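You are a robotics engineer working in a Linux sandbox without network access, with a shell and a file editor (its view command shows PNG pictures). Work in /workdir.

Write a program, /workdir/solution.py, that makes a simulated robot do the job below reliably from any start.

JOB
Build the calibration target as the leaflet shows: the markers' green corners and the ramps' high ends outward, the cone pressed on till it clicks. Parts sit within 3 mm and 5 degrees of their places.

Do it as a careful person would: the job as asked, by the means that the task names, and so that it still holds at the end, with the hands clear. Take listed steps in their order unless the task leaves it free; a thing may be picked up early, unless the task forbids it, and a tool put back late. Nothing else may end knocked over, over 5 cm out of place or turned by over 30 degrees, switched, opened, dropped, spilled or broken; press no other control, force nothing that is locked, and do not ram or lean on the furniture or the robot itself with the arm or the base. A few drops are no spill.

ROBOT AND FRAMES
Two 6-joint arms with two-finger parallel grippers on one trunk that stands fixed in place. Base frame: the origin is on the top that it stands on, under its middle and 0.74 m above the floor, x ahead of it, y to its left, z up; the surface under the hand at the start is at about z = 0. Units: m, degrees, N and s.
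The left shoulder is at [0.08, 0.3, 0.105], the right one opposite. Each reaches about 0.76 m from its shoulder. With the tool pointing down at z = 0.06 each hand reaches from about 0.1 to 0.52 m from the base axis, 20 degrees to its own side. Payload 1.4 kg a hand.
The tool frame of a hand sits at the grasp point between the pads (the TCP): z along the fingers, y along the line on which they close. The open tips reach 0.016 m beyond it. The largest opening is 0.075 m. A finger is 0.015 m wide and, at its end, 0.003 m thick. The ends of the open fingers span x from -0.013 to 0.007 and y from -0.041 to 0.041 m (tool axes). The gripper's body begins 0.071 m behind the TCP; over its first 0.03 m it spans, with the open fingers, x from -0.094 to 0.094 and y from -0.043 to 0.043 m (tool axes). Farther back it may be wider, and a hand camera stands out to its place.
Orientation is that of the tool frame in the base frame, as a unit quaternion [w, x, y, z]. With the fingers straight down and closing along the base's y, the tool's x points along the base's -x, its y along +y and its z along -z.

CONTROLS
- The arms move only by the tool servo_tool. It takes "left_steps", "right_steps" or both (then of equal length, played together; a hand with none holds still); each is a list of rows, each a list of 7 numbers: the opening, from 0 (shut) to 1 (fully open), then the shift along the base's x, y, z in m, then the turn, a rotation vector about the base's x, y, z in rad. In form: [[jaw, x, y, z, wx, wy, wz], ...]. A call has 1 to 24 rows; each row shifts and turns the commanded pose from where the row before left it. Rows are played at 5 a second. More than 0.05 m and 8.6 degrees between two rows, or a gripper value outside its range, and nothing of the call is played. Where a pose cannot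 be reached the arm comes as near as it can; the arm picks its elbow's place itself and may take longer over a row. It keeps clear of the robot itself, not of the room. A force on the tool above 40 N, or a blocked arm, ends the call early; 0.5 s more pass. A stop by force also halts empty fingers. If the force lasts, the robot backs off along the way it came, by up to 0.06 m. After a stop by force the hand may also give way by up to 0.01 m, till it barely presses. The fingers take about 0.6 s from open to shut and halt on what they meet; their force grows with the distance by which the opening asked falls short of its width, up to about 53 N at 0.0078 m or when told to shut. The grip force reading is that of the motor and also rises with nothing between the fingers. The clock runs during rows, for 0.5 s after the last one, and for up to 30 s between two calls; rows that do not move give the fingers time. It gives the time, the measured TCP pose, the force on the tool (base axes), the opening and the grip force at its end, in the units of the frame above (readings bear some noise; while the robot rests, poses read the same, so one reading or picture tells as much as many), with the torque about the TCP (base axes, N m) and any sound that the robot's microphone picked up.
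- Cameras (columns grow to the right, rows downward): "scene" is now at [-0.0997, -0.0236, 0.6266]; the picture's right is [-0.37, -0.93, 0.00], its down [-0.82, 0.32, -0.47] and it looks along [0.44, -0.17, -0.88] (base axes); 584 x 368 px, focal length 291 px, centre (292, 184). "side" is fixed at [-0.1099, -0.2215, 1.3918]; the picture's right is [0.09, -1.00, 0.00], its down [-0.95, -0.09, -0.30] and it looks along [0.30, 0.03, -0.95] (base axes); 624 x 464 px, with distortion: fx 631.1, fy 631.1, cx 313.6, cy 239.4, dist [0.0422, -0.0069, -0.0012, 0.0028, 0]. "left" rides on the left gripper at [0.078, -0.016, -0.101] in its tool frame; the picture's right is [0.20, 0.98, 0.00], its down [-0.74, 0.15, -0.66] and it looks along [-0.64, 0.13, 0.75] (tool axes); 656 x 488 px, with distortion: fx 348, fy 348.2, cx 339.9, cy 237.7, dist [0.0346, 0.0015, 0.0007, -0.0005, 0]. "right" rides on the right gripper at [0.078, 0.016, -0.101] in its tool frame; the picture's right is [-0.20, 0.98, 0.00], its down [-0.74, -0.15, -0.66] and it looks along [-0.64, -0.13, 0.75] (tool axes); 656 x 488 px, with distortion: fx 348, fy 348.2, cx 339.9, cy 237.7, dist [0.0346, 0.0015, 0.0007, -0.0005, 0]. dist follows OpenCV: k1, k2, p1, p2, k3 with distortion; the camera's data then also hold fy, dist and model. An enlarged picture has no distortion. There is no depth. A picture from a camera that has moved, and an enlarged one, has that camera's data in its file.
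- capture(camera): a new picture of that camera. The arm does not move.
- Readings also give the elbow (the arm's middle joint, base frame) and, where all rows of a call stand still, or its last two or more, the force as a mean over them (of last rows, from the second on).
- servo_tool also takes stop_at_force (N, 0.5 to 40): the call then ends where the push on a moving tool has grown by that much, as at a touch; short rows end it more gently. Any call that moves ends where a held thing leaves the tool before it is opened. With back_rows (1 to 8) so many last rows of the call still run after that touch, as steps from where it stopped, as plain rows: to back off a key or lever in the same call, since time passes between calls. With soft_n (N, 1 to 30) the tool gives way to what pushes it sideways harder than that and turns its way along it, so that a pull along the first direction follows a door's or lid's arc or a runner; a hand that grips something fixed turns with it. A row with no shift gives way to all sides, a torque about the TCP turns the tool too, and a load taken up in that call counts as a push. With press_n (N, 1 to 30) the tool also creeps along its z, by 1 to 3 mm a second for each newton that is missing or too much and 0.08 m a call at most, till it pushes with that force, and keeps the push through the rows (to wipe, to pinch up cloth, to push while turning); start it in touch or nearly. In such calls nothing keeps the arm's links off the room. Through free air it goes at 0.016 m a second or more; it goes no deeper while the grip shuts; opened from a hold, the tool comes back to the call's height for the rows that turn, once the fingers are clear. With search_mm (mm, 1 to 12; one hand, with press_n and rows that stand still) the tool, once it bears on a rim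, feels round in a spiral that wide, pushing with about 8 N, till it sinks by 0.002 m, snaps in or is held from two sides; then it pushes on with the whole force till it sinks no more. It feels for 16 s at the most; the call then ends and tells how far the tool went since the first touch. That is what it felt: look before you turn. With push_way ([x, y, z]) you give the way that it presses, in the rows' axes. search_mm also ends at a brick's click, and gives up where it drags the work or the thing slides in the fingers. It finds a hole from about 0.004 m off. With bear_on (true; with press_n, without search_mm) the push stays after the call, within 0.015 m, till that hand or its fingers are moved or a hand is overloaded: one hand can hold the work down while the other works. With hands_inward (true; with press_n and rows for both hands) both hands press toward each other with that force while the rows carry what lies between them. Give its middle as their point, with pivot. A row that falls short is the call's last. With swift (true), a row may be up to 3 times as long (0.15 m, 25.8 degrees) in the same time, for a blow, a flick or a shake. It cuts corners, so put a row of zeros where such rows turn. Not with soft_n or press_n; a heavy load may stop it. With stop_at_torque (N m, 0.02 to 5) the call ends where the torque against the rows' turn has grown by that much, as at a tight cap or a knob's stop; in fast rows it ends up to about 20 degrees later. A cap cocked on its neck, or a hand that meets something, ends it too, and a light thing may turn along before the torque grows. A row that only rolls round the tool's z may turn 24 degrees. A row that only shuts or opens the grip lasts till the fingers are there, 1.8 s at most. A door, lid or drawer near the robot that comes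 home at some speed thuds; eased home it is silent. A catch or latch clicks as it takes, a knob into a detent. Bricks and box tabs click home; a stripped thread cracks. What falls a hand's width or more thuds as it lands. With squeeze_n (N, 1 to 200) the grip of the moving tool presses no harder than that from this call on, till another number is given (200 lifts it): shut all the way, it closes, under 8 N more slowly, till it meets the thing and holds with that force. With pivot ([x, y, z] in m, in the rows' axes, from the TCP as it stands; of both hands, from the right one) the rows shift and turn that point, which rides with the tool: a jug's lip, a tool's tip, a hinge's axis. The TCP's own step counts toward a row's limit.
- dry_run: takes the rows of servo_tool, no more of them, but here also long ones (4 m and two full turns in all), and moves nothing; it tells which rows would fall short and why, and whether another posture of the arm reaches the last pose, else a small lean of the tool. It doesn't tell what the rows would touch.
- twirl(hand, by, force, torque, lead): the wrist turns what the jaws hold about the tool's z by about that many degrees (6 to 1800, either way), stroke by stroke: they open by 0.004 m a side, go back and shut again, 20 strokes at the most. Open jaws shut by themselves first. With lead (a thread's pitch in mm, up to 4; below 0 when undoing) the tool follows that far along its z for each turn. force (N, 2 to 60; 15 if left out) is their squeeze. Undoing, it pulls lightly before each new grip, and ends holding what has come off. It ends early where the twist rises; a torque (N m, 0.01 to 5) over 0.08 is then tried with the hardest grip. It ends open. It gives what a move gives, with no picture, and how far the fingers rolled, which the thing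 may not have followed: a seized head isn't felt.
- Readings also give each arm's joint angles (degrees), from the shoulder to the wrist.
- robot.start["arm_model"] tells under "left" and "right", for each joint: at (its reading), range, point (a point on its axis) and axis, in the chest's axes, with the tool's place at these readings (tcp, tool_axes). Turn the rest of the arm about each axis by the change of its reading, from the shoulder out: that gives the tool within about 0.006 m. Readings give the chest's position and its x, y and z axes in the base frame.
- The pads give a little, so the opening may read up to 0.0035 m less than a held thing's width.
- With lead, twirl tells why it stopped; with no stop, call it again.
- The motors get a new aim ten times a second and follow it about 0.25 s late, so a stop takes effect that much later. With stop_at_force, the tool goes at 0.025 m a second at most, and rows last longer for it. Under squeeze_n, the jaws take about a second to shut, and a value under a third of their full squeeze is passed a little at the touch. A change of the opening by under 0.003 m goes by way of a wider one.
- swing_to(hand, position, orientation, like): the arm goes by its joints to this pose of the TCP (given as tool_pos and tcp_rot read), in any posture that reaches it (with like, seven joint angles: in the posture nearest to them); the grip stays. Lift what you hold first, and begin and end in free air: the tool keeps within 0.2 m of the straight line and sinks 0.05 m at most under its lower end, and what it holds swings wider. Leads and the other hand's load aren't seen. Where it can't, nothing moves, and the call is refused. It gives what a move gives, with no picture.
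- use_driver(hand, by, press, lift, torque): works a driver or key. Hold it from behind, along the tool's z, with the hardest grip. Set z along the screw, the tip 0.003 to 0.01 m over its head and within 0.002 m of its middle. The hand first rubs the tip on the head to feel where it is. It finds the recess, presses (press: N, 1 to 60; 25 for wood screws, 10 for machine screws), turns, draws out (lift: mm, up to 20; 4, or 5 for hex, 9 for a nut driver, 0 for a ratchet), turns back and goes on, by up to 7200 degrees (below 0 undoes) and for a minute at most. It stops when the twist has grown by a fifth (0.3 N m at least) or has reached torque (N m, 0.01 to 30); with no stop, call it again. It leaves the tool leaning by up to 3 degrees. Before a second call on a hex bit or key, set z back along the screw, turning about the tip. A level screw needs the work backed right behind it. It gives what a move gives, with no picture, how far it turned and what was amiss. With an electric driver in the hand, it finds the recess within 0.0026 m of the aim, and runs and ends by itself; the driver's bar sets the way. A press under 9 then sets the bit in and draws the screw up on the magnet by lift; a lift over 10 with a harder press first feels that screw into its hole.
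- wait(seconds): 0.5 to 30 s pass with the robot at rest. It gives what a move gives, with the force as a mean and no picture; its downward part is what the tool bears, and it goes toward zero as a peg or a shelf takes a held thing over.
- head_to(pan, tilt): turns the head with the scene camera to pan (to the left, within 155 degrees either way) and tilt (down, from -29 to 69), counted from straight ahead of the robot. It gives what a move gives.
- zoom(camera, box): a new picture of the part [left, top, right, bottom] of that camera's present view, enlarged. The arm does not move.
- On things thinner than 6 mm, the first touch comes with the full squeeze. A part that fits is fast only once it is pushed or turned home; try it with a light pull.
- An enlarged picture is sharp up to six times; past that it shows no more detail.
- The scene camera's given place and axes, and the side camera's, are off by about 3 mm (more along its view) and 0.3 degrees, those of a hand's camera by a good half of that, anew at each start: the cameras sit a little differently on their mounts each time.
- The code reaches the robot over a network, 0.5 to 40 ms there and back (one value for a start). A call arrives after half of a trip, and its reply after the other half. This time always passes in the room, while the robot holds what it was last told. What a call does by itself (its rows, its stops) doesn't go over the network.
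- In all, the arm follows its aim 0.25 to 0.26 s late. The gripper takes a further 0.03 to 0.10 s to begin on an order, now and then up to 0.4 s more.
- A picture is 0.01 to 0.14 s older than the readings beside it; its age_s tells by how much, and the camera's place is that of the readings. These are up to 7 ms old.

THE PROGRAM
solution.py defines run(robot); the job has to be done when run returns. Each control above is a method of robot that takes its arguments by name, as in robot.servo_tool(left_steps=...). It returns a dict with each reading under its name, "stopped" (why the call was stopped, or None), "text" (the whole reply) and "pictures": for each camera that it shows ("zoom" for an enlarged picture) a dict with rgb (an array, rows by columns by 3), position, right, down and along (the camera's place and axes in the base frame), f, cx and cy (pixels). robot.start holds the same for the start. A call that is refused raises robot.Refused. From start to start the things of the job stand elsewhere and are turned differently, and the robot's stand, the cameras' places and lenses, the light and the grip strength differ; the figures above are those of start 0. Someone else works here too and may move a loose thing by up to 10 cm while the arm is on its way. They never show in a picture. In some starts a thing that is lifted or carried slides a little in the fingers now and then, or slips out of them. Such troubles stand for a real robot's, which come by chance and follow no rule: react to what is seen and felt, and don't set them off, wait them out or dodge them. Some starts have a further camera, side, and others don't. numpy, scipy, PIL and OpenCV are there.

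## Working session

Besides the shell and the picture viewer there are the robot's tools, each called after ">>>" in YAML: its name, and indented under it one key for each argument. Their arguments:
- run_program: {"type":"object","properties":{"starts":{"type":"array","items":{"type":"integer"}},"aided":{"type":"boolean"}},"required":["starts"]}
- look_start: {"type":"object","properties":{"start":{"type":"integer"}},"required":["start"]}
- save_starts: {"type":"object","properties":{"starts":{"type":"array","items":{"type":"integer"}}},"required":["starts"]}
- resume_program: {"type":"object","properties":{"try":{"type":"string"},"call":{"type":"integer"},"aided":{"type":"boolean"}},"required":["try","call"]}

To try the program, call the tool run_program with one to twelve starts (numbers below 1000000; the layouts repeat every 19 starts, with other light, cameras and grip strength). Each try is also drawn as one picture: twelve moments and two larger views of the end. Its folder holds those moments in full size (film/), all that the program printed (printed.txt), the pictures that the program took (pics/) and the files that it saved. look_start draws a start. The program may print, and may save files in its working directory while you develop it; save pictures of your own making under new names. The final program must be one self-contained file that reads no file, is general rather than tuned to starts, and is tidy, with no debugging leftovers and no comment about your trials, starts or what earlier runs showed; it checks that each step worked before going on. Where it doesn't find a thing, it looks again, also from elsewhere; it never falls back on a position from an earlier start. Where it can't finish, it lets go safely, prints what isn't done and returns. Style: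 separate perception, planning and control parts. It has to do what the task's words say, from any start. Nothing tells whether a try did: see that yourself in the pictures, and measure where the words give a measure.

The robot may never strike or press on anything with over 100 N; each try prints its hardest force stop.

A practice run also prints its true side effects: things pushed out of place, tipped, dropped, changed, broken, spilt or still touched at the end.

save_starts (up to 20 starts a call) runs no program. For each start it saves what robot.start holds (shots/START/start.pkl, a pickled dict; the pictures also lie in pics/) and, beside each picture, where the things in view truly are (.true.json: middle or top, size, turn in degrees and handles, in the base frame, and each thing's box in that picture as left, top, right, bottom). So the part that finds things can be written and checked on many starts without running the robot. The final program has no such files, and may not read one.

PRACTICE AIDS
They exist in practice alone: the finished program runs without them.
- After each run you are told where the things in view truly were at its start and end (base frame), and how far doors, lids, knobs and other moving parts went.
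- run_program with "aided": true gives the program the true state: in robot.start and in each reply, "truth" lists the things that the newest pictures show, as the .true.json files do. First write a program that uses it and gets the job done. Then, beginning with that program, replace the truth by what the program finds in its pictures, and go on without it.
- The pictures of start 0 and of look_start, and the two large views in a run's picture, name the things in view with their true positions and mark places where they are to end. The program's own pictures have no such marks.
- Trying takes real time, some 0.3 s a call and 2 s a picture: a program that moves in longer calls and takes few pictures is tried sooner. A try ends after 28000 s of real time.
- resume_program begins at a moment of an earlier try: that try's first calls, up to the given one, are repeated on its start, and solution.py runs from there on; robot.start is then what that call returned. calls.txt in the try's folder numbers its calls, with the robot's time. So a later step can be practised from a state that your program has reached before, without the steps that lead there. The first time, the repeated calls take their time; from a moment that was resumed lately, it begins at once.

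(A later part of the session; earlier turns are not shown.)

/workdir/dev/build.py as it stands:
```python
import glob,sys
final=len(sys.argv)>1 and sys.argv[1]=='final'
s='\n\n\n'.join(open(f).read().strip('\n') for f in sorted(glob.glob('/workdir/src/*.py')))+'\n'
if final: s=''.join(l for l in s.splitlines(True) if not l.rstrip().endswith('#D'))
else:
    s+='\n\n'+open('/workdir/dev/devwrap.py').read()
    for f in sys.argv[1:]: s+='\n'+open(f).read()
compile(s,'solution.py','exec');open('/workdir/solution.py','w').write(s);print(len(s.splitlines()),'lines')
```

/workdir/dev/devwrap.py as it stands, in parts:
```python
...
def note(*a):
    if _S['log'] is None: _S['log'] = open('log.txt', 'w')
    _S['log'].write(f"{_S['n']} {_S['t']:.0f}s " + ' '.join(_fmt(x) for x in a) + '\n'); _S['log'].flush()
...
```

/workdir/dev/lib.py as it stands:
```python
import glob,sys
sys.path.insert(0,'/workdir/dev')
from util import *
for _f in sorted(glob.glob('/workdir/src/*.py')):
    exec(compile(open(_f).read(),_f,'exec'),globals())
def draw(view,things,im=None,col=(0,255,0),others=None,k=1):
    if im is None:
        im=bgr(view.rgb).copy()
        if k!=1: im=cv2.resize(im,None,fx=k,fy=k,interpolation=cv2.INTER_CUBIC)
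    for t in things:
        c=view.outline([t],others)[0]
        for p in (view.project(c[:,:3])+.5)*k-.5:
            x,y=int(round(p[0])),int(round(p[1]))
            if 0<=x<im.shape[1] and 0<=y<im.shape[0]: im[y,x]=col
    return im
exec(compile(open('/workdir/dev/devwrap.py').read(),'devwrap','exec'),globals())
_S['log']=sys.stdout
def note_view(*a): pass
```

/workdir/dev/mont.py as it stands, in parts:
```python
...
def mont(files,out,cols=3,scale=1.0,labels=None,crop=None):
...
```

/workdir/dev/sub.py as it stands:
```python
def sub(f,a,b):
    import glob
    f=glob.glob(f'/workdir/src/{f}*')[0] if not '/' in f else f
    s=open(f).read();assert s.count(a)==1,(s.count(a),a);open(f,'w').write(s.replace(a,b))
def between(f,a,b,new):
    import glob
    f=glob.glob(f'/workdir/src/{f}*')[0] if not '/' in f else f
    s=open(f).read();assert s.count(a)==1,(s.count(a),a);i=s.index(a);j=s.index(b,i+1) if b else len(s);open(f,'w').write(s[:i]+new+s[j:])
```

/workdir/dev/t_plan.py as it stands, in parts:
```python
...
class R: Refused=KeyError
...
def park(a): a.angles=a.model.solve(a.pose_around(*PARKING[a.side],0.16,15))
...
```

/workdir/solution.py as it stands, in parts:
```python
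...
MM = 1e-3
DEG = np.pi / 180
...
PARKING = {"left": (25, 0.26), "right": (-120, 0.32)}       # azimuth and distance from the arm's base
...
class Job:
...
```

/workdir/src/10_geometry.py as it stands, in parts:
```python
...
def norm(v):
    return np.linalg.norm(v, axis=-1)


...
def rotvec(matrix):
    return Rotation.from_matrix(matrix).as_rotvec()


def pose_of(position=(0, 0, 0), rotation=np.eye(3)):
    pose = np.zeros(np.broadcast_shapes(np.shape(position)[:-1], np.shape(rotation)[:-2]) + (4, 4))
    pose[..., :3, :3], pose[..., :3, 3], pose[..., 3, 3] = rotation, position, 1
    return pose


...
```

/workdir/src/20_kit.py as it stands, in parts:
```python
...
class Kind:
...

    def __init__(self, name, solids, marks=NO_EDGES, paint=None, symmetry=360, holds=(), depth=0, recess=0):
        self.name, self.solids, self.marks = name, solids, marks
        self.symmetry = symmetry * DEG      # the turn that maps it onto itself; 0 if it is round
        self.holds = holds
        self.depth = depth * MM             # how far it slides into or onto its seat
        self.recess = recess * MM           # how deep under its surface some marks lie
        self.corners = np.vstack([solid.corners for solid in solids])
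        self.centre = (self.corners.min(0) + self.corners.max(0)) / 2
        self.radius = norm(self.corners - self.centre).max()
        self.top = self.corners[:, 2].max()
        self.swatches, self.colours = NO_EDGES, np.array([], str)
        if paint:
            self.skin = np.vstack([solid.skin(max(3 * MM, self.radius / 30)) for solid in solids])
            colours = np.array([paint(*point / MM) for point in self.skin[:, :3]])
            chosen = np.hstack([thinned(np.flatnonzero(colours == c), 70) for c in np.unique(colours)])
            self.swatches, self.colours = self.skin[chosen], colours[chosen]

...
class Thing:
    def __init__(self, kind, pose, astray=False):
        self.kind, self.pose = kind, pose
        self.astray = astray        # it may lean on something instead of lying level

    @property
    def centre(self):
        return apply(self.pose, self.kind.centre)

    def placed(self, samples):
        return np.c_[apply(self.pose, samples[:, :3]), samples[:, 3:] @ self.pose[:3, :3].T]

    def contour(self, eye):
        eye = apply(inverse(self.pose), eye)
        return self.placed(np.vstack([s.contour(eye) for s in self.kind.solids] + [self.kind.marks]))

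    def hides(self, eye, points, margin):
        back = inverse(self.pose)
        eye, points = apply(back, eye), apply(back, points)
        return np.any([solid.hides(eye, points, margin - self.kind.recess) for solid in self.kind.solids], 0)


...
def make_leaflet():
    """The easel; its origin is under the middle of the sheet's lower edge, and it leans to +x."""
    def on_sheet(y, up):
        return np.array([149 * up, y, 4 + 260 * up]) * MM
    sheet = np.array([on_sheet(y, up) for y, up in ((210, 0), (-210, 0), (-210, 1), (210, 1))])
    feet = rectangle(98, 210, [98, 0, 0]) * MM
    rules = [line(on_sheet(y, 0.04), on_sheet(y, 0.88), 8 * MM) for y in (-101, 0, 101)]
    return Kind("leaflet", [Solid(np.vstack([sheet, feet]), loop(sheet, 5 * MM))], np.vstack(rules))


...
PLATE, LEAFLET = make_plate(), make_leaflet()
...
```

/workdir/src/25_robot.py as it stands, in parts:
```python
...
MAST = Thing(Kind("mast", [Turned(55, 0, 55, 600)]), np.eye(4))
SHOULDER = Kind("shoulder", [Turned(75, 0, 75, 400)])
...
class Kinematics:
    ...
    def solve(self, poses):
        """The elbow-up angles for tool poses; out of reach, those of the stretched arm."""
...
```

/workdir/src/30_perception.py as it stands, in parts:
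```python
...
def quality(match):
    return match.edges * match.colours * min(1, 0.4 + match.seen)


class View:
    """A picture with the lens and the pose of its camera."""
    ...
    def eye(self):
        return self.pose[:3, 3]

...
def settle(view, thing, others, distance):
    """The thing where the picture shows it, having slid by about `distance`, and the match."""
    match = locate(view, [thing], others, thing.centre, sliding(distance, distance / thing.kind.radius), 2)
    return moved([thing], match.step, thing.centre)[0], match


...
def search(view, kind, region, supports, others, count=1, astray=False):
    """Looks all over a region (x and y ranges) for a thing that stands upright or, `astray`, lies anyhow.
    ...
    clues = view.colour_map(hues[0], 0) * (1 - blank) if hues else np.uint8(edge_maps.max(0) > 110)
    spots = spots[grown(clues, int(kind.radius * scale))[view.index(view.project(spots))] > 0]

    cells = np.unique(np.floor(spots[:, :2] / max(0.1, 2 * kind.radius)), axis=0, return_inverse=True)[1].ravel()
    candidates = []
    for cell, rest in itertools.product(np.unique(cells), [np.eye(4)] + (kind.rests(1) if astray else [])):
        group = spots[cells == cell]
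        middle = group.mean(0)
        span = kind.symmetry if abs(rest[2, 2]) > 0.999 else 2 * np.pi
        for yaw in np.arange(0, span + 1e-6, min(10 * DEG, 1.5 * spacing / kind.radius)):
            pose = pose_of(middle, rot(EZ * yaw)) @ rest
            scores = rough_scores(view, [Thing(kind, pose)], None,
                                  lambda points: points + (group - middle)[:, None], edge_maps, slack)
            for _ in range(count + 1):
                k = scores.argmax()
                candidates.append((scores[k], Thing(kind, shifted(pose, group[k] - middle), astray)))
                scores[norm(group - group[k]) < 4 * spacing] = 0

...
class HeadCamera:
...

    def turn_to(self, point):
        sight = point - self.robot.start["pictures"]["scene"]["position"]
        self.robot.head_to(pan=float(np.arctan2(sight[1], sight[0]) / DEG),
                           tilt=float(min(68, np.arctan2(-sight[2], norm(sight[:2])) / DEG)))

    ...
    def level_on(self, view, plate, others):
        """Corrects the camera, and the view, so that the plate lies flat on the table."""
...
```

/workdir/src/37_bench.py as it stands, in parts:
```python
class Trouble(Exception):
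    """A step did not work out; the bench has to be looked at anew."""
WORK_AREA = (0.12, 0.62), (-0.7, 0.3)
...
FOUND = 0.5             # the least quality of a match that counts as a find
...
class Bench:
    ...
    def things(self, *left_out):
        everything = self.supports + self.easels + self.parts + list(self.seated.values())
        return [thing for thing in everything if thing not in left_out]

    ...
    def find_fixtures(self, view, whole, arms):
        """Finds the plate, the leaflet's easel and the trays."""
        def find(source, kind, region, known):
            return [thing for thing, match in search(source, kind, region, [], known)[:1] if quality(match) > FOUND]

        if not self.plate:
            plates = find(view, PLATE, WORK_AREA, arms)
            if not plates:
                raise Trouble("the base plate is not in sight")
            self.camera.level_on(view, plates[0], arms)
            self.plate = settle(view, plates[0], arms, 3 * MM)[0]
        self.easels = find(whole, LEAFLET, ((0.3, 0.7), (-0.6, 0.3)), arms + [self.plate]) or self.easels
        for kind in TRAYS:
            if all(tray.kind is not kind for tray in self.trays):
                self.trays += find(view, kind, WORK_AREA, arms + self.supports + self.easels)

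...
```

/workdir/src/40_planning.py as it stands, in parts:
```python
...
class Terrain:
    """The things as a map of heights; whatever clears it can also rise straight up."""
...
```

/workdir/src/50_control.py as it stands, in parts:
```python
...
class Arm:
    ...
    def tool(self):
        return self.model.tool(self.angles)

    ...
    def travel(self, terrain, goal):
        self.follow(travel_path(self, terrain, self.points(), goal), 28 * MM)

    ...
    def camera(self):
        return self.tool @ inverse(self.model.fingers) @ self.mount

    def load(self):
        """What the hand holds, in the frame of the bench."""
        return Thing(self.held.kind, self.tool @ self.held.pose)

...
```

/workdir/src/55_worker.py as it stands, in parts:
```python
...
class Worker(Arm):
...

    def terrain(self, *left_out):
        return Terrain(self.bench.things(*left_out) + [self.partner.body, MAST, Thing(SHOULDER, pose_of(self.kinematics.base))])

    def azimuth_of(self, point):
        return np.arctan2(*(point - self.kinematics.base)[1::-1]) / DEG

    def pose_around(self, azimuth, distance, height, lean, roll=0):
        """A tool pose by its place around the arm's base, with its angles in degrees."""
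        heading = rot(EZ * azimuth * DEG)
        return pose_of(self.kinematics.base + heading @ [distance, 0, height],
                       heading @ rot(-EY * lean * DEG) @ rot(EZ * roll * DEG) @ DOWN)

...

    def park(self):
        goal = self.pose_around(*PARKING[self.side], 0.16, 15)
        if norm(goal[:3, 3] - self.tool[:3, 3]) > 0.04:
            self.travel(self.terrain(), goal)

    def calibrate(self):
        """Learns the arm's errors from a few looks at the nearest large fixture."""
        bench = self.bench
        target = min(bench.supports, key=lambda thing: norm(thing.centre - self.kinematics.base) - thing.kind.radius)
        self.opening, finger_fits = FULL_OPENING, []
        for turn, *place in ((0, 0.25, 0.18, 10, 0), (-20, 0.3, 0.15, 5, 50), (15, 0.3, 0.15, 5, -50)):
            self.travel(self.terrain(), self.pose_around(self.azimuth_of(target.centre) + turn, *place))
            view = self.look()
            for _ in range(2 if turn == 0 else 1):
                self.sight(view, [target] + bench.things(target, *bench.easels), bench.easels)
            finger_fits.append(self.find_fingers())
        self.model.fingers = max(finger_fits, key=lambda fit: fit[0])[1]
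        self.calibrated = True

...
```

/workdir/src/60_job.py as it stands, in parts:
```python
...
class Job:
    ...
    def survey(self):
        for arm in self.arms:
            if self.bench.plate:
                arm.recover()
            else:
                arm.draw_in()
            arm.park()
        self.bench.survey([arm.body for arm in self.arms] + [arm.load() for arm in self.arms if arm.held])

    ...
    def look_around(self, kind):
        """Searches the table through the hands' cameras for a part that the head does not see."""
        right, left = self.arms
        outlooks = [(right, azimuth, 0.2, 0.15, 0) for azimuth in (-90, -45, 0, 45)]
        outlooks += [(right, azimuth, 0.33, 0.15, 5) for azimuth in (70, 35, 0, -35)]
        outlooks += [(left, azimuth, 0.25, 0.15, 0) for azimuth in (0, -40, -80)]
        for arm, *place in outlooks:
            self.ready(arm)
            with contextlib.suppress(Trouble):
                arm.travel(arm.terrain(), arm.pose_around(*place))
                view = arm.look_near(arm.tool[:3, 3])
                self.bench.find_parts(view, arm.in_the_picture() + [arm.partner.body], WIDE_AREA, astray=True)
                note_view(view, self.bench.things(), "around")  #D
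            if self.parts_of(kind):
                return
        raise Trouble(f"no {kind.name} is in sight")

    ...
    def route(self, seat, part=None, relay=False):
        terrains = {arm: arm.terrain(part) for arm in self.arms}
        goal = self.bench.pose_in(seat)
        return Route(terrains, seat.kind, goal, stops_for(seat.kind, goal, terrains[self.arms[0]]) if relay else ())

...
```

```bash
cd /workdir && rm -f view/*; cat > dev/t_fix.py <<'E'
import sys,time;sys.path.insert(0,'/workdir/dev')
from t_plan import *
ims=[];labs=[]
for st in map(int,sys.argv[1:]):
    r=R();r.start=load(f'shots/{st%19}/start.pkl');L=load(f'runs/005_start{st}/log.pkl')
    job=Job(r);b=job.bench
    for a in job.arms: park(a)
    arms=[a.body for a in job.arms];whole=View(L['whole']);view=View(L['mos'])
    pl=search(view,PLATE,WORK_AREA,[],arms)
    f=search(whole,LEAFLET,((0.3, 0.7), (-0.6, 0.3)),[],arms+[pl[0][0]])
    print(st,'plate %.2f'%quality(pl[0][1]),[(t.pose[:2,3].round(3).tolist(),round(rotvec(t.pose[:3,:3])[2]/DEG),round(quality(m),2),round(m.seen,2)) for t,m in f[:3]])
    ims.append(draw(whole,[f[0][0]]));labs.append(str(st))
mont(ims,'view/a.png',3,1,labs)
E
python3 dev/t_fix.py 21 22 25 26 27 29 31 32 33 37 | sed 's/np.float64//g'
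```

```text
21 plate 0.85 [([0.549, -0.203], -17, (0.78), (1.0)), ([0.572, -0.145], 169, (0.49), (1.0)), ([0.609, -0.258], 134, (0.35), (1.0))]
22 plate 0.74 [([0.533, -0.163], -173, (0.71), (1.0)), ([0.475, -0.171], 7, (0.68), (1.0)), ([0.612, -0.267], -179, (0.42), (1.0))]
25 plate 0.66 [([0.533, -0.121], -11, (0.67), (1.0)), ([0.578, -0.078], 169, (0.56), (1.0)), ([0.564, -0.044], 175, (0.43), (1.0))]
26 plate 0.62 [([0.529, -0.145], 4, (0.66), (1.0)), ([0.564, -0.138], -169, (0.64), (1.0)), ([0.643, -0.192], 173, (0.42), (1.0))]
27 plate 0.86 [([0.495, -0.298], -7, (0.74), (1.0)), ([0.604, -0.309], 175, (0.58), (1.0)), ([0.545, -0.189], 167, (0.46), (1.0))]
29 plate 0.67 [([0.445, -0.068], 4, (0.65), (1.0)), ([0.572, -0.274], 179, (0.47), (1.0)), ([0.578, -0.18], 177, (0.37), (1.0))]
31 plate 0.85 [([0.522, -0.226], -15, (0.79), (1.0)), ([0.569, -0.163], 165, (0.58), (1.0)), ([0.593, -0.27], 136, (0.5), (1.0))]
32 plate 0.64 [([0.463, -0.198], 12, (0.72), (1.0)), ([0.594, -0.491], 179, (0.55), (1.0)), ([0.596, -0.379], 179, (0.53), (1.0))]
33 plate 0.45 [([0.563, -0.216], -177, (0.6), (1.0)), ([0.517, -0.222], 3, (0.59), (1.0)), ([0.639, -0.257], 174, (0.41), (1.0))]
37 plate 0.73 [([0.451, -0.292], -2, (0.7), (1.0)), ([0.704, -0.277], 177, (0.41), (1.0)), ([0.67, -0.361], 155, (0.27), (1.0))]
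```

View /workdir/view/a.png

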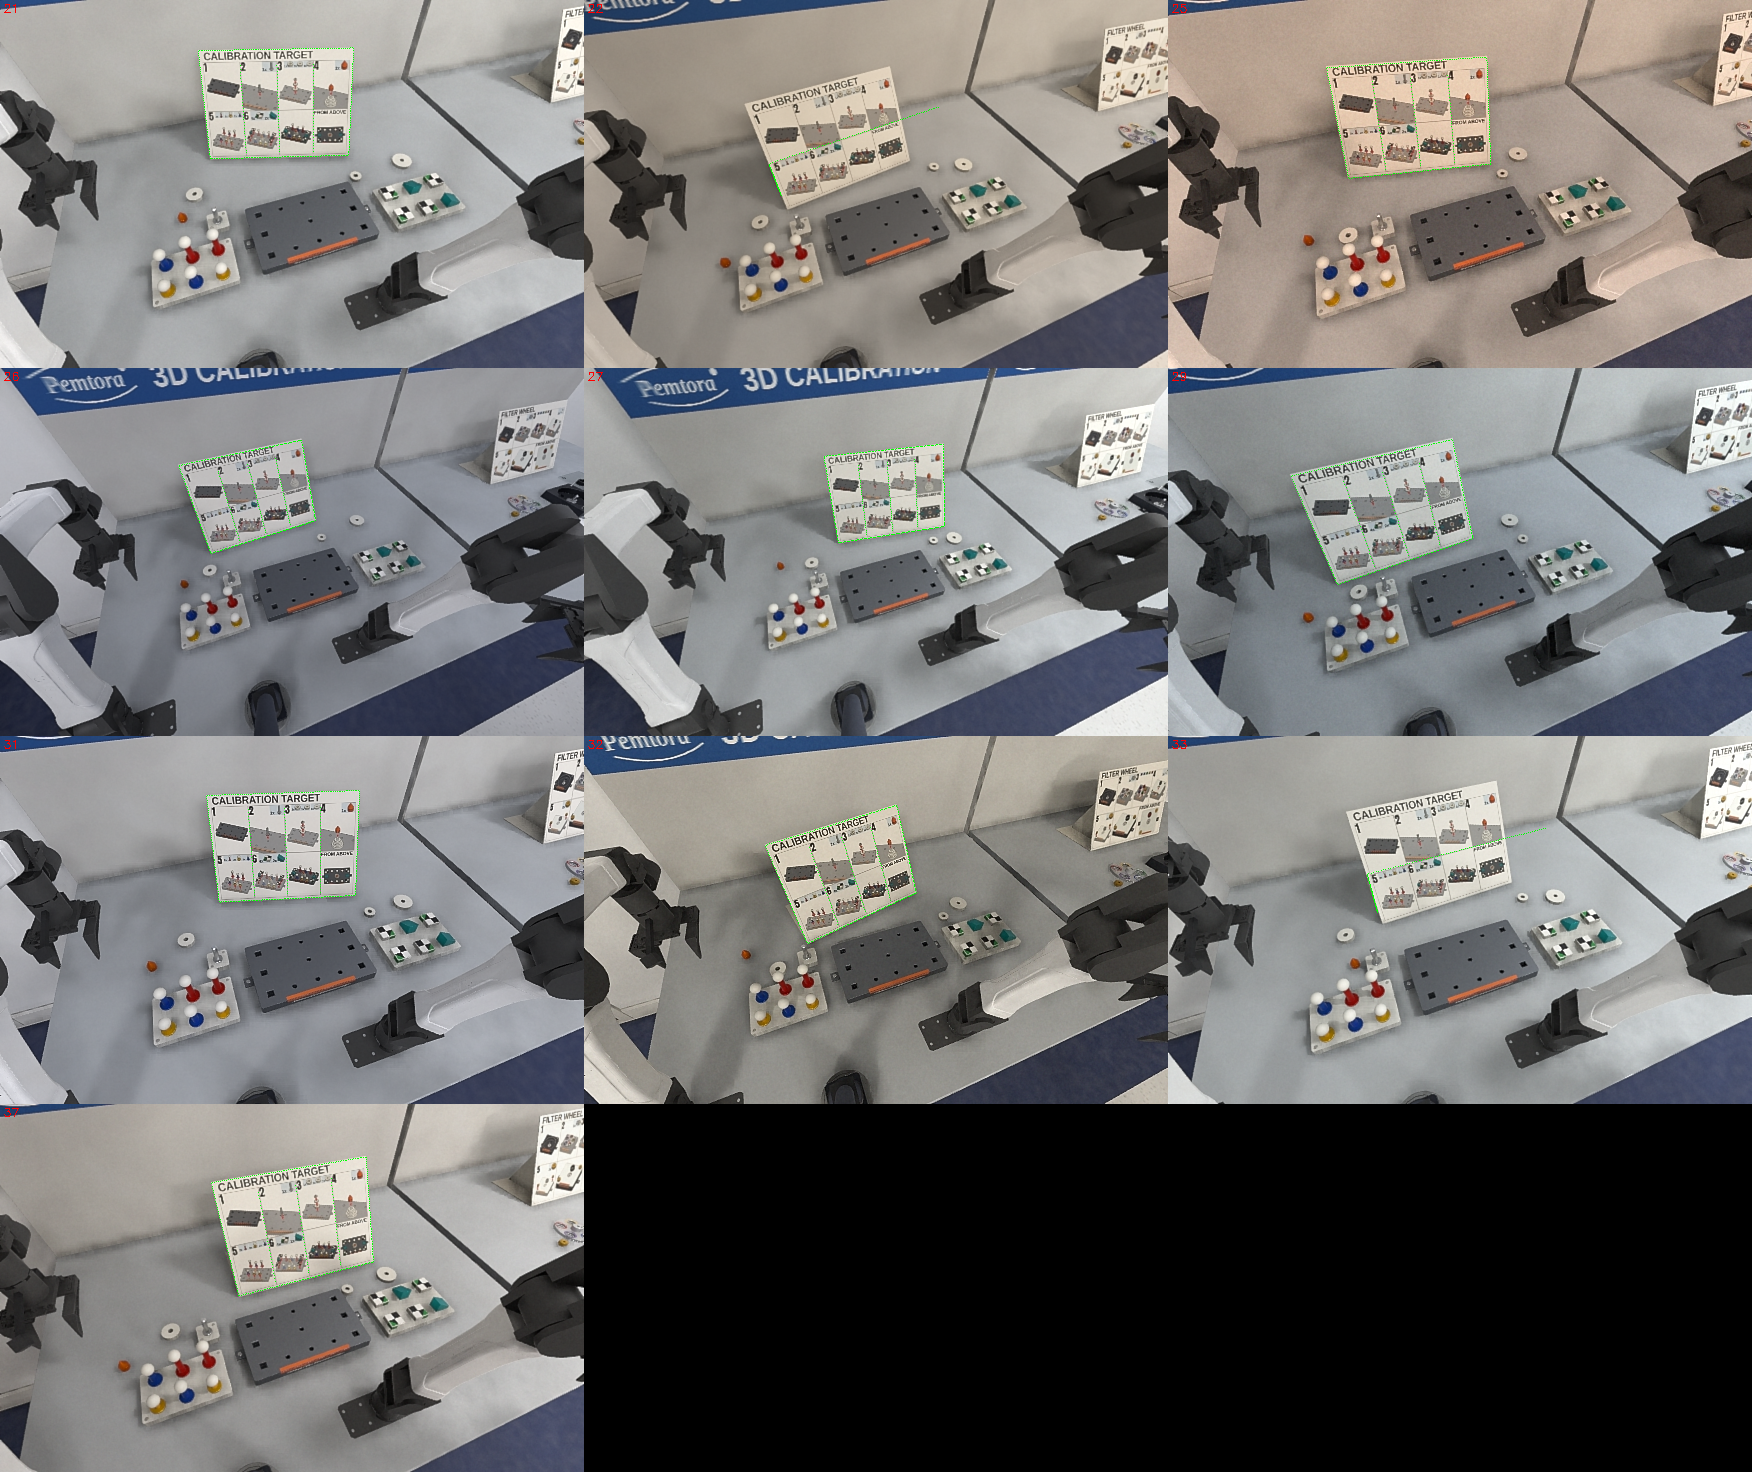

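```bash
cd /workdir && python3 - <<'E'
import sys;sys.path.insert(0,'/workdir/dev')
from sub import *
sub('20','symmetry=360, holds=(), depth=0, recess=0):','symmetry=360, heading=180, holds=(), depth=0, recess=0):')
sub('20','''        self.holds = holds
''','''        self.heading = heading * DEG        # how far it may be turned away from the robot
        self.holds = holds
''')
sub('20','np.vstack(rules))','np.vstack(rules), heading=70)')
sub('30','''        span = kind.symmetry if abs(rest[2, 2]) > 0.999 else 2 * np.pi
        for yaw in np.arange(0, span + 1e-6,''','''        span = min(kind.heading, kind.symmetry / 2) if abs(rest[2, 2]) > 0.999 else np.pi
        for yaw in np.arange(-span, span + 1e-6,''')
sub('30','''    def turn_to(self, point):
''','''    def turn_to(self, point):
        self.correction = np.eye(4)
''')
between('37','''        if not self.plate:
            plates =''','        self.easels = find','''        for plate, _ in [] if self.plate else search(view, PLATE, WORK_AREA, [], arms)[:1]:
            self.camera.level_on(view, plate, arms)
            plate, match = settle(view, plate, arms, 3 * MM)
            note("plate quality", quality(match))  #D
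            self.plate, whole.pose = plate if quality(match) > FOUND else None, view.pose
        if not self.plate:
            raise Trouble("the base plate is not in sight")
''')
sub('37','''            return [thing for thing, match in search(source, kind, region, [], known)[:1] if quality(match) > FOUND]
''','''            found = search(source, kind, region, [], known)
            note("search", kind.name, [(t.pose[:3, 3], quality(m)) for t, m in found[:2]])  #D
            return [thing for thing, match in found[:1] if quality(match) > FOUND]
''')
E
(time python3 dev/t_plan.py 22 c) 2>&1 | grep -v "thing\|path h" | cut -c1-200 > /tmp/a.txt & python3 dev/t_plan.py 33 2>&1 | grep -v "thing\|path h" | cut -c1-200 > /tmp/b.txt; wait; cat /tmp/a.txt; grep -v "times\|costs\|LAND" /tmp/b.txt
```

```text
0 0s plate quality 0.85
0 0s search leaflet [[[0.4743 -0.1718 0.] 0.77] [[0.4601 -0.0641 0.] 0.4628]]
0 0s search post tray [[[0.2518 0.0824 0.] 0.83] [[0.2693 -0.4874 -0.] 0.5048]]
0 0s search block tray [[[0.2594 -0.4975 0.] 0.86] [[0.2595 -0.4765 0.] 0.6339]]
0 0s search spindle stand [[[0.3644 0.0119 0.] 0.78] [[0.4099 -0.5277 0.] 0.2419]]
0 0s search red ball post False [[[0.2818 0.0245 0.018] [0. 0. 1.00] 0.6987] [[0.282 0.0825 0.018] [0. -0. 1.00] 0.665] [[0.2823 0.1405 0.018] [-0. 0. 1.00] 0.2079]]
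0 0s search blue ball post False [[[0.2822 0.1404 0.018] [0. 0. 1.00] 0.72] [[0.222 0.0828 0.018] [0. -0. 1.00] 0.682] [[0.3243 0.1616 0.] [0. 0. 1.00] 0.0679]]
0 0s search yellow ball post False [[[0.2217 0.0248 0.018] [0. -0. 1.00] 0.611] [[0.2222 0.1408 0.018] [0. 0. 1.00] 0.5866] [[0.1985 0.003 0.018] [0. -0. 1.00] 0.0746]]
0 0s search ramp block False [[[0.2956 -0.4976 0.018] [0. 0. 1.00] 0.80] [[0.2228 -0.5675 0.018] [-0. -0. 1.00] 0.78] [[0.2992 -0.5179 0.018] [0. -0. 1.00] 0.3135]]
0 0s search corner marker False [[[0.2952 -0.5677 0.018] [-0. 0. 1.00] 0.6952] [[0.2959 -0.4277 0.018] [0. -0. 1.00] 0.6691] [[0.2238 -0.4274 0.018] [0. 0. 1.00] 0.6572] [[0.2235 -0.4975 0.018] [0. -0
0 0s search cone False [[[0.334 0.2041 -0.] [0. 0. 1.00] 0.6295] [[0.2036 -0.2488 0.0256] [0. -0. 1.00] 0.1894]]
0 0s search large step disc False [[[0.4162 -0.5345 -0.] [-0. 0. 1.00] 0.71] [[0.4253 0.1135 -0.] [-0. 0. 1.00] 0.2699]]
0 0s search medium step disc False [[[0.4249 0.1116 -0.] [0. 0. 1.00] 0.82] [[0.3523 0.0082 0.018] [-0. 0. 1.00] 0.2595]]
0 0s search small step disc False [[[0.4431 -0.4391 -0.] [-0. 0. 1.00] 0.73] [[0.2827 -0.0486 -0.] [-0. -0. 1.00] 0.3492]]
0 0s search spindle False [[[0.3644 0.0121 0.018] [-0. -0. 1.00] 0.659] [[0.3457 -0.0079 0.018] [-0. 0. 1.00] 0.3011]]
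0 0s plate [0.2837 -0.2026 0.] [-0.001 -0.0019 -0.2196]
0 0s costs [[0.96]]
0 0s PLAN spindle at row 0, column 0 right cost 0.96 from [0.3644 0.0121 0.018] tilt 10 q [45.69 38.03 68.38 63.59 90.12 0.68] real 40
0 0s LANDING 0.1214 [0.2837 -0.2026 0.026] [0. -0. 1.00]
times 0.3 0.5
0 0s costs [[0.72]]
0 0s PLAN large step disc at row 0, column 0 right cost 0.72 from [0.4162 -0.5345 -0.] tilt 10 q [-33.26 36.98 79.01 54.02 89.43 -3.21] real 41
0 0s LANDING 0.1768 [0.2837 -0.2026 0.03] [0. -0. 1.00]
times 0.3 1.0
0 0s costs [[3.00]]
0 0s PLAN medium step disc at row 0, column 0 right cost 3.00 from [0.4249 0.1116 -0.] tilt 30 q [47.25 47.12 64.81 38.69 83.66 -11.09] real 42
0 0s LANDING 0.6701 [0.2837 -0.2026 0.042] [0. 0. 1.00]
0 0s path is tight 4
times 0.4 1.4
0 0s costs [[1.20]]
0 0s PLAN small step disc at row 0, column 0 right cost 1.20 from [0.4431 -0.4391 -0.] tilt 5 q [-19.64 37.79 78.00 59.23 89.60 -4.62] real 44
0 0s path is tight 4
0 0s LANDING 0.85 [0.2837 -0.2026 0.054] [0. -0. 1.00]
times 0.3 1.4
0 0s costs [[inf]]
0 0s PLAN cone at row 0, column 0 left cost 11.65 from [0.53 0.2 0.] tilt 15 q [11.99 45.01 65.51 54.50 89.22 -2.91] real 53
0 0s LANDING 10.48 [0.15 0. -0.0003] [0. 0. 1.00]
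times 7.4 7.9
0 0s costs [[5.82]]
0 0s PLAN cone at row 0, column 0 left cost 5.82 from [0.15 0. -0.0003] tilt 35 q [72.82 -7.48 141.43 11.07 88.75 -1.78] real 61
0 0s LANDING 2.74 [0.2837 -0.2026 0.066] [0. 0. 1.00]
times 0.4 0.7
0 0s costs [[7.90 7.80] [3.38 3.34]]
0 0s PLAN red ball post at row 1, column -1 left cost 7.80 from [0.282 0.0825 0.018] tilt 50 q [31.07 -18.20 138.13 19.44 57.90 -31.77] real 63
0 0s LANDING 1.09 [0.3415 -0.2608 0.026] [0. -0. 1.00]
times 1.4 0.8
0 0s costs [[6.71 5.62] [4.05 4.19]]
0 0s PLAN yellow ball post at row -1, column -1 left cost 5.62 from [0.2222 0.1408 0.018] tilt 40 q [57.81 -31.76 149.57 30.57 115.90 35.36] real 65
0 0s LANDING 0.586 [0.2255 -0.2604 0.026] [0. 0. 1.00]
times 1.6 1.7
0 0s costs [[5.43 5.43] [1.65 1.66]]
0 0s PLAN blue ball post at row 1, column 0 left cost 5.43 from [0.2822 0.1404 0.018] tilt 40 q [37.91 -25.92 143.51 22.67 95.07 6.07] real 69
0 0s LANDING 0.6626 [0.3417 -0.2028 0.026] [0. 0. 1.00]
times 1.8 0.7
0 0s costs [[3.38]]
0 0s PLAN red ball post at row 1, column 1 left cost 3.38 from [0.2818 0.0245 0.018] tilt 30 q [52.14 0.18 114.67 35.34 93.56 6.19] real 70
0 0s LANDING 0.78 [0.3419 -0.1448 0.026] [0. -0. 1.00]
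times 0.4 0.6
0 0s costs [[3.49]]
0 0s PLAN yellow ball post at row -1, column 0 left cost 3.49 from [0.2217 0.0248 0.018] tilt 30 q [54.45 -2.31 125.89 31.25 73.10 -31.75] real 71
0 0s LANDING 1.10 [0.2257 -0.2024 0.026] [0. -0. 1.00]
times 0.5 0.7
0 0s costs [[1.66]]
0 0s PLAN blue ball post at row -1, column 1 left cost 1.66 from [0.222 0.0828 0.018] tilt 20 q [52.76 -8.57 124.75 43.96 87.53 -6.80] real 72
0 0s LANDING 0.5355 [0.2259 -0.1444 0.026] [0. -0. 1.00]
times 0.5 0.7
0 0s costs [[inf 31.30 inf 30.18] [inf inf inf inf] [0.98 2.03 2.23 2.78] [4.16 4.77 4.82 3.65]]
0 0s PLAN corner marker at row 1, column 2 right cost 12.74 from [0.2959 -0.4277 0.018] tilt -5 q [-38.21 10.77 114.39 57.92 86.06 51.84] real 83
0 0s LANDING 0.5214 [0.3422 -0.0868 0.026] [0. -0. 1.00]
times 10.2 0.7
0 0s costs [[0.6177 2.22 4.21] [0.98 2.23 2.78] [1.08 1.01 1.39]]
0 0s PLAN corner marker at row -1, column 2 right cost 0.6177 from [0.2952 -0.5677 0.018] tilt 5 q [-45.55 23.97 95.09 57.44 86.44 -45.39] real 85
0 0s LANDING 0.1971 [0.2262 -0.0864 0.026] [-0. -0. 1.00]
times 1.6 0.7
0 0s costs [[inf 2.61] [2.69 2.64]]
0 0s PLAN ramp block at row 0, column 2 right cost 2.61 from [0.2228 -0.5675 0.018] tilt 25 q [-64.65 5.49 119.05 44.00 67.63 -61.97] real 87
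0 0s LANDING 0.73 [0.2842 -0.0866 0.026] [-0. -0. 1.00]
times 0.7 0.8
0 0s costs [[2.23 2.18] [1.01 1.39]]
0 0s PLAN corner marker at row 1, column -2 right cost 2.18 from [0.2235 -0.4975 0.018] tilt 15 q [-51.10 -3.36 127.23 46.51 78.43 -49.82] real 88
0 0s LANDING 1.35 [0.3413 -0.3188 0.026] [0. 0. 1.00]
times 0.7 0.5
0 0s costs [[1.01]]
0 0s PLAN corner marker at row -1, column -2 right cost 1.01 from [0.2238 -0.4274 0.018] tilt 5 q [-33.72 -6.99 131.02 51.79 87.25 -33.31] real 89
0 0s LANDING 0.6903 [0.2253 -0.3184 0.026] [-0. 0. 1.00]
times 0.2 0.4
0 0s costs [[2.69]]
0 0s PLAN ramp block at row 0, column -2 right cost 2.69 from [0.2956 -0.4976 0.018] tilt 20 q [-42.47 3.76 120.52 40.70 76.64 -40.75] real 90
0 0s LANDING 1.56 [0.2833 -0.3186 0.026] [0. 0. 1.00]
times 0.2 0.5

real	1m31.493s
user	1m30.640s
sys	0m0.259s
0 0s plate quality 0.87
0 0s search leaflet [[[0.5105 -0.2241 0.] 0.78] [[0.5025 -0.1164 0.] 0.446]]
0 0s search post tray [[[0.2502 0.0901 0.] 0.81] [[0.273 -0.4992 0.] 0.4756]]
0 0s search block tray [[[0.2634 -0.4894 0.] 0.86] [[0.2634 -0.4683 0.] 0.6534]]
0 0s search spindle stand [[[0.3637 0.0208 0.] 0.77] [[0.4094 -0.5214 0.] 0.2643]]
0 0s search red ball post False [[[0.2809 0.0325 0.018] [0. 0. 1.00] 0.73] [[0.2805 0.0905 0.018] [0. 0. 1.00] 0.71] [[0.2803 0.1486 0.018] [-0. 0. 1.00] 0.2063]]
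0 0s search blue ball post False [[[0.2801 0.1485 0.018] [0. 0. 1.00] 0.74] [[0.2204 0.0902 0.018] [0. -0. 1.00] 0.72] [[0.3059 0.1651 0.018] [0. 0. 1.00] 0.0777]]
0 0s search yellow ball post False [[[0.2209 0.0322 0.018] [0. -0. 1.00] 0.6295] [[0.2203 0.1483 0.018] [0. 0. 1.00] 0.594] [[0.2 0.1629 0.018] [0. -0. 1.00] 0.0792]]
0 0s search ramp block False [[[0.2276 -0.5596 0.018] [-0. 0. 1.00] 0.88] [[0.2997 -0.489 0.018] [0. 0. 1.00] 0.81] [[0.3034 -0.5093 0.018] [0. -0. 1.00] 0.319]]
0 0s search corner marker False [[[0.2272 -0.4198 0.018] [0. 0. 1.00] 0.6904] [[0.2999 -0.559 0.018] [-0. 0. 1.00] 0.6834] [[0.2276 -0.4897 0.018] [0. -0. 1.00] 0.6724] [[0.2993 -0.4193 0.018] [0. -0.
0 0s search cone False [[[0.3838 0.0736 -0.] [0. 0. 1.00] 0.6311] [[0.2053 -0.2411 0.0256] [0. -0. 1.00] 0.1858]]
0 0s search large step disc False [[[0.4171 -0.5261 -0.] [0. 0. 1.00] 0.74] [[0.223 -0.4169 0.018] [0. 0. 1.00] 0.2922]]
0 0s search medium step disc False [[[0.4836 0.0849 -0.] [0. 0. 1.00] 0.84] [[0.443 -0.4265 -0.] [-0. 0. 1.00] 0.3136]]
0 0s search small step disc False [[[0.4477 -0.431 -0.] [-0. 0. 1.00] 0.72] [[0.2822 -0.0401 -0.] [-0. -0. 1.00] 0.3665]]
0 0s search spindle False [[[0.3638 0.021 0.018] [-0. -0. 1.00] 0.6636] [[0.345 0.0007 0.018] [-0. 0. 1.00] 0.288]]
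0 0s plate [0.285 -0.1944 0.] [-0.0005 -0.0005 0.3284]
0 0s PLAN spindle at row 0, column 0 right cost 1.02 from [0.3638 0.021 0.018] tilt 10 q [46.56 39.64 65.76 64.60 90.27 1.54] real 41
0 0s PLAN large step disc at row 0, column 0 right cost 0.6937 from [0.4171 -0.5261 -0.] tilt 10 q [-32.27 36.05 80.58 53.38 89.61 -2.24] real 42
0 0s PLAN medium step disc at row 0, column 0 right cost 3.99 from [0.4836 0.0849 -0.] tilt 30 q [42.01 53.34 53.68 43.01 88.50 -2.59] real 43
0 0s path is tight 4
0 0s PLAN small step disc at row 0, column 0 right cost 1.22 from [0.4477 -0.431 -0.] tilt 5 q [-17.51 37.91 77.83 59.49 88.50 -17.44] real 44
0 0s path is tight 4
0 0s PLAN cone at row 0, column 0 right cost 2.93 from [0.3838 0.0736 -0.] tilt 20 q [48.64 43.09 69.45 47.82 86.14 -10.69] real 46
0 0s PLAN red ball post at row 1, column -1 right cost 0.99 from [0.2809 0.0325 0.018] tilt 15 q [56.39 23.30 83.42 58.31 89.07 -3.48] real 48
0 0s PLAN yellow ball post at row -1, column -1 right cost 1.39 from [0.2209 0.0322 0.018] tilt 10 q [64.94 22.55 93.37 55.01 85.78 -24.73] real 51
0 0s PLAN blue ball post at row 1, column 0 right cost 1.65 from [0.2204 0.0902 0.018] tilt 10 q [67.86 34.21 71.32 64.54 88.76 -7.03] real 53
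0 0s PLAN red ball post at row 1, column 1 right cost 1.43 from [0.2805 0.0905 0.018] tilt 15 q [60.57 35.63 64.76 64.61 90.15 0.55] real 54
0 0s PLAN yellow ball post at row -1, column 0 right cost 2.16 from [0.2203 0.1483 0.018] tilt 20 q [72.27 42.71 62.05 64.10 106.72 55.62] real 55
0 0s PLAN blue ball post at row -1, column 1 right cost 2.23 from [0.2801 0.1485 0.018] tilt 25 q [64.16 37.92 67.32 49.82 91.76 3.77] real 56
0 0s PLAN corner marker at row 1, column 2 right cost 1.25 from [0.2276 -0.4897 0.018] tilt 5 q [-52.29 2.83 121.63 51.56 93.03 37.28] real 59
0 0s PLAN corner marker at row -1, column 2 right cost 0.6071 from [0.2999 -0.559 0.018] tilt 5 q [-44.08 23.27 96.12 57.04 86.49 -44.43] real 61
0 0s PLAN ramp block at row 0, column 2 right cost 2.59 from [0.2276 -0.5596 0.018] tilt 25 q [-63.13 4.21 120.53 43.15 67.96 -60.25] real 63
0 0s PLAN corner marker at row 1, column -2 right cost 2.00 from [0.2993 -0.4193 0.018] tilt 15 q [-26.91 -2.18 126.39 42.40 83.17 -26.56] real 64
0 0s PLAN corner marker at row -1, column -2 right cost 0.96 from [0.2272 -0.4198 0.018] tilt 5 q [-31.59 -7.38 131.40 51.73 87.37 -31.66] real 64
0 0s PLAN ramp block at row 0, column -2 right cost 2.58 from [0.2997 -0.489 0.018] tilt 20 q [-40.70 3.14 121.24 40.36 76.91 -39.70] real 65
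```

```bash
cd /workdir && python3 - <<'E'
import sys;sys.path.insert(0,'/workdir/dev')
from sub import *
between('55','    def terrain(self','    def azimuth_of','''    def terrain(self, left_out=None, partner=None):
        """What the hand has to clear; `partner` is the other arm's tool pose, if not its present one."""
        robot = [MAST, Thing(SHOULDER, pose_of(self.kinematics.base)), self.partner.body(partner)]
        return Terrain(self.bench.things(left_out) + robot)

''')
between('55','    def park(self','    def calibrate','''    @property
    def parking(self):
        return self.pose_around(*PARKING[self.side], 0.16, 15)

    def park(self):
        if norm(self.parking[:3, 3] - self.tool[:3, 3]) > 0.04:
            self.travel(self.terrain(), self.parking)

''')
sub('50','''    @property
    def body(self):
        return self.kinematics.body(self.kinematics.solve(self.tool))
''','''    def body(self, tool=None):
        return self.kinematics.body(self.kinematics.solve(self.tool if tool is None else tool))
''')
sub('60','[arm.body for arm','[arm.body() for arm');sub('60','arm.partner.body]','arm.partner.body()]')
sub('60','arm.terrain(part)','arm.terrain(part, arm.partner.parking)')
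sub('dev/t_plan.py','a.body for','a.body() for');sub('dev/t_fix.py','a.body for','a.body() for')
E
python3 dev/build.py
```

```text
1873 lines
```

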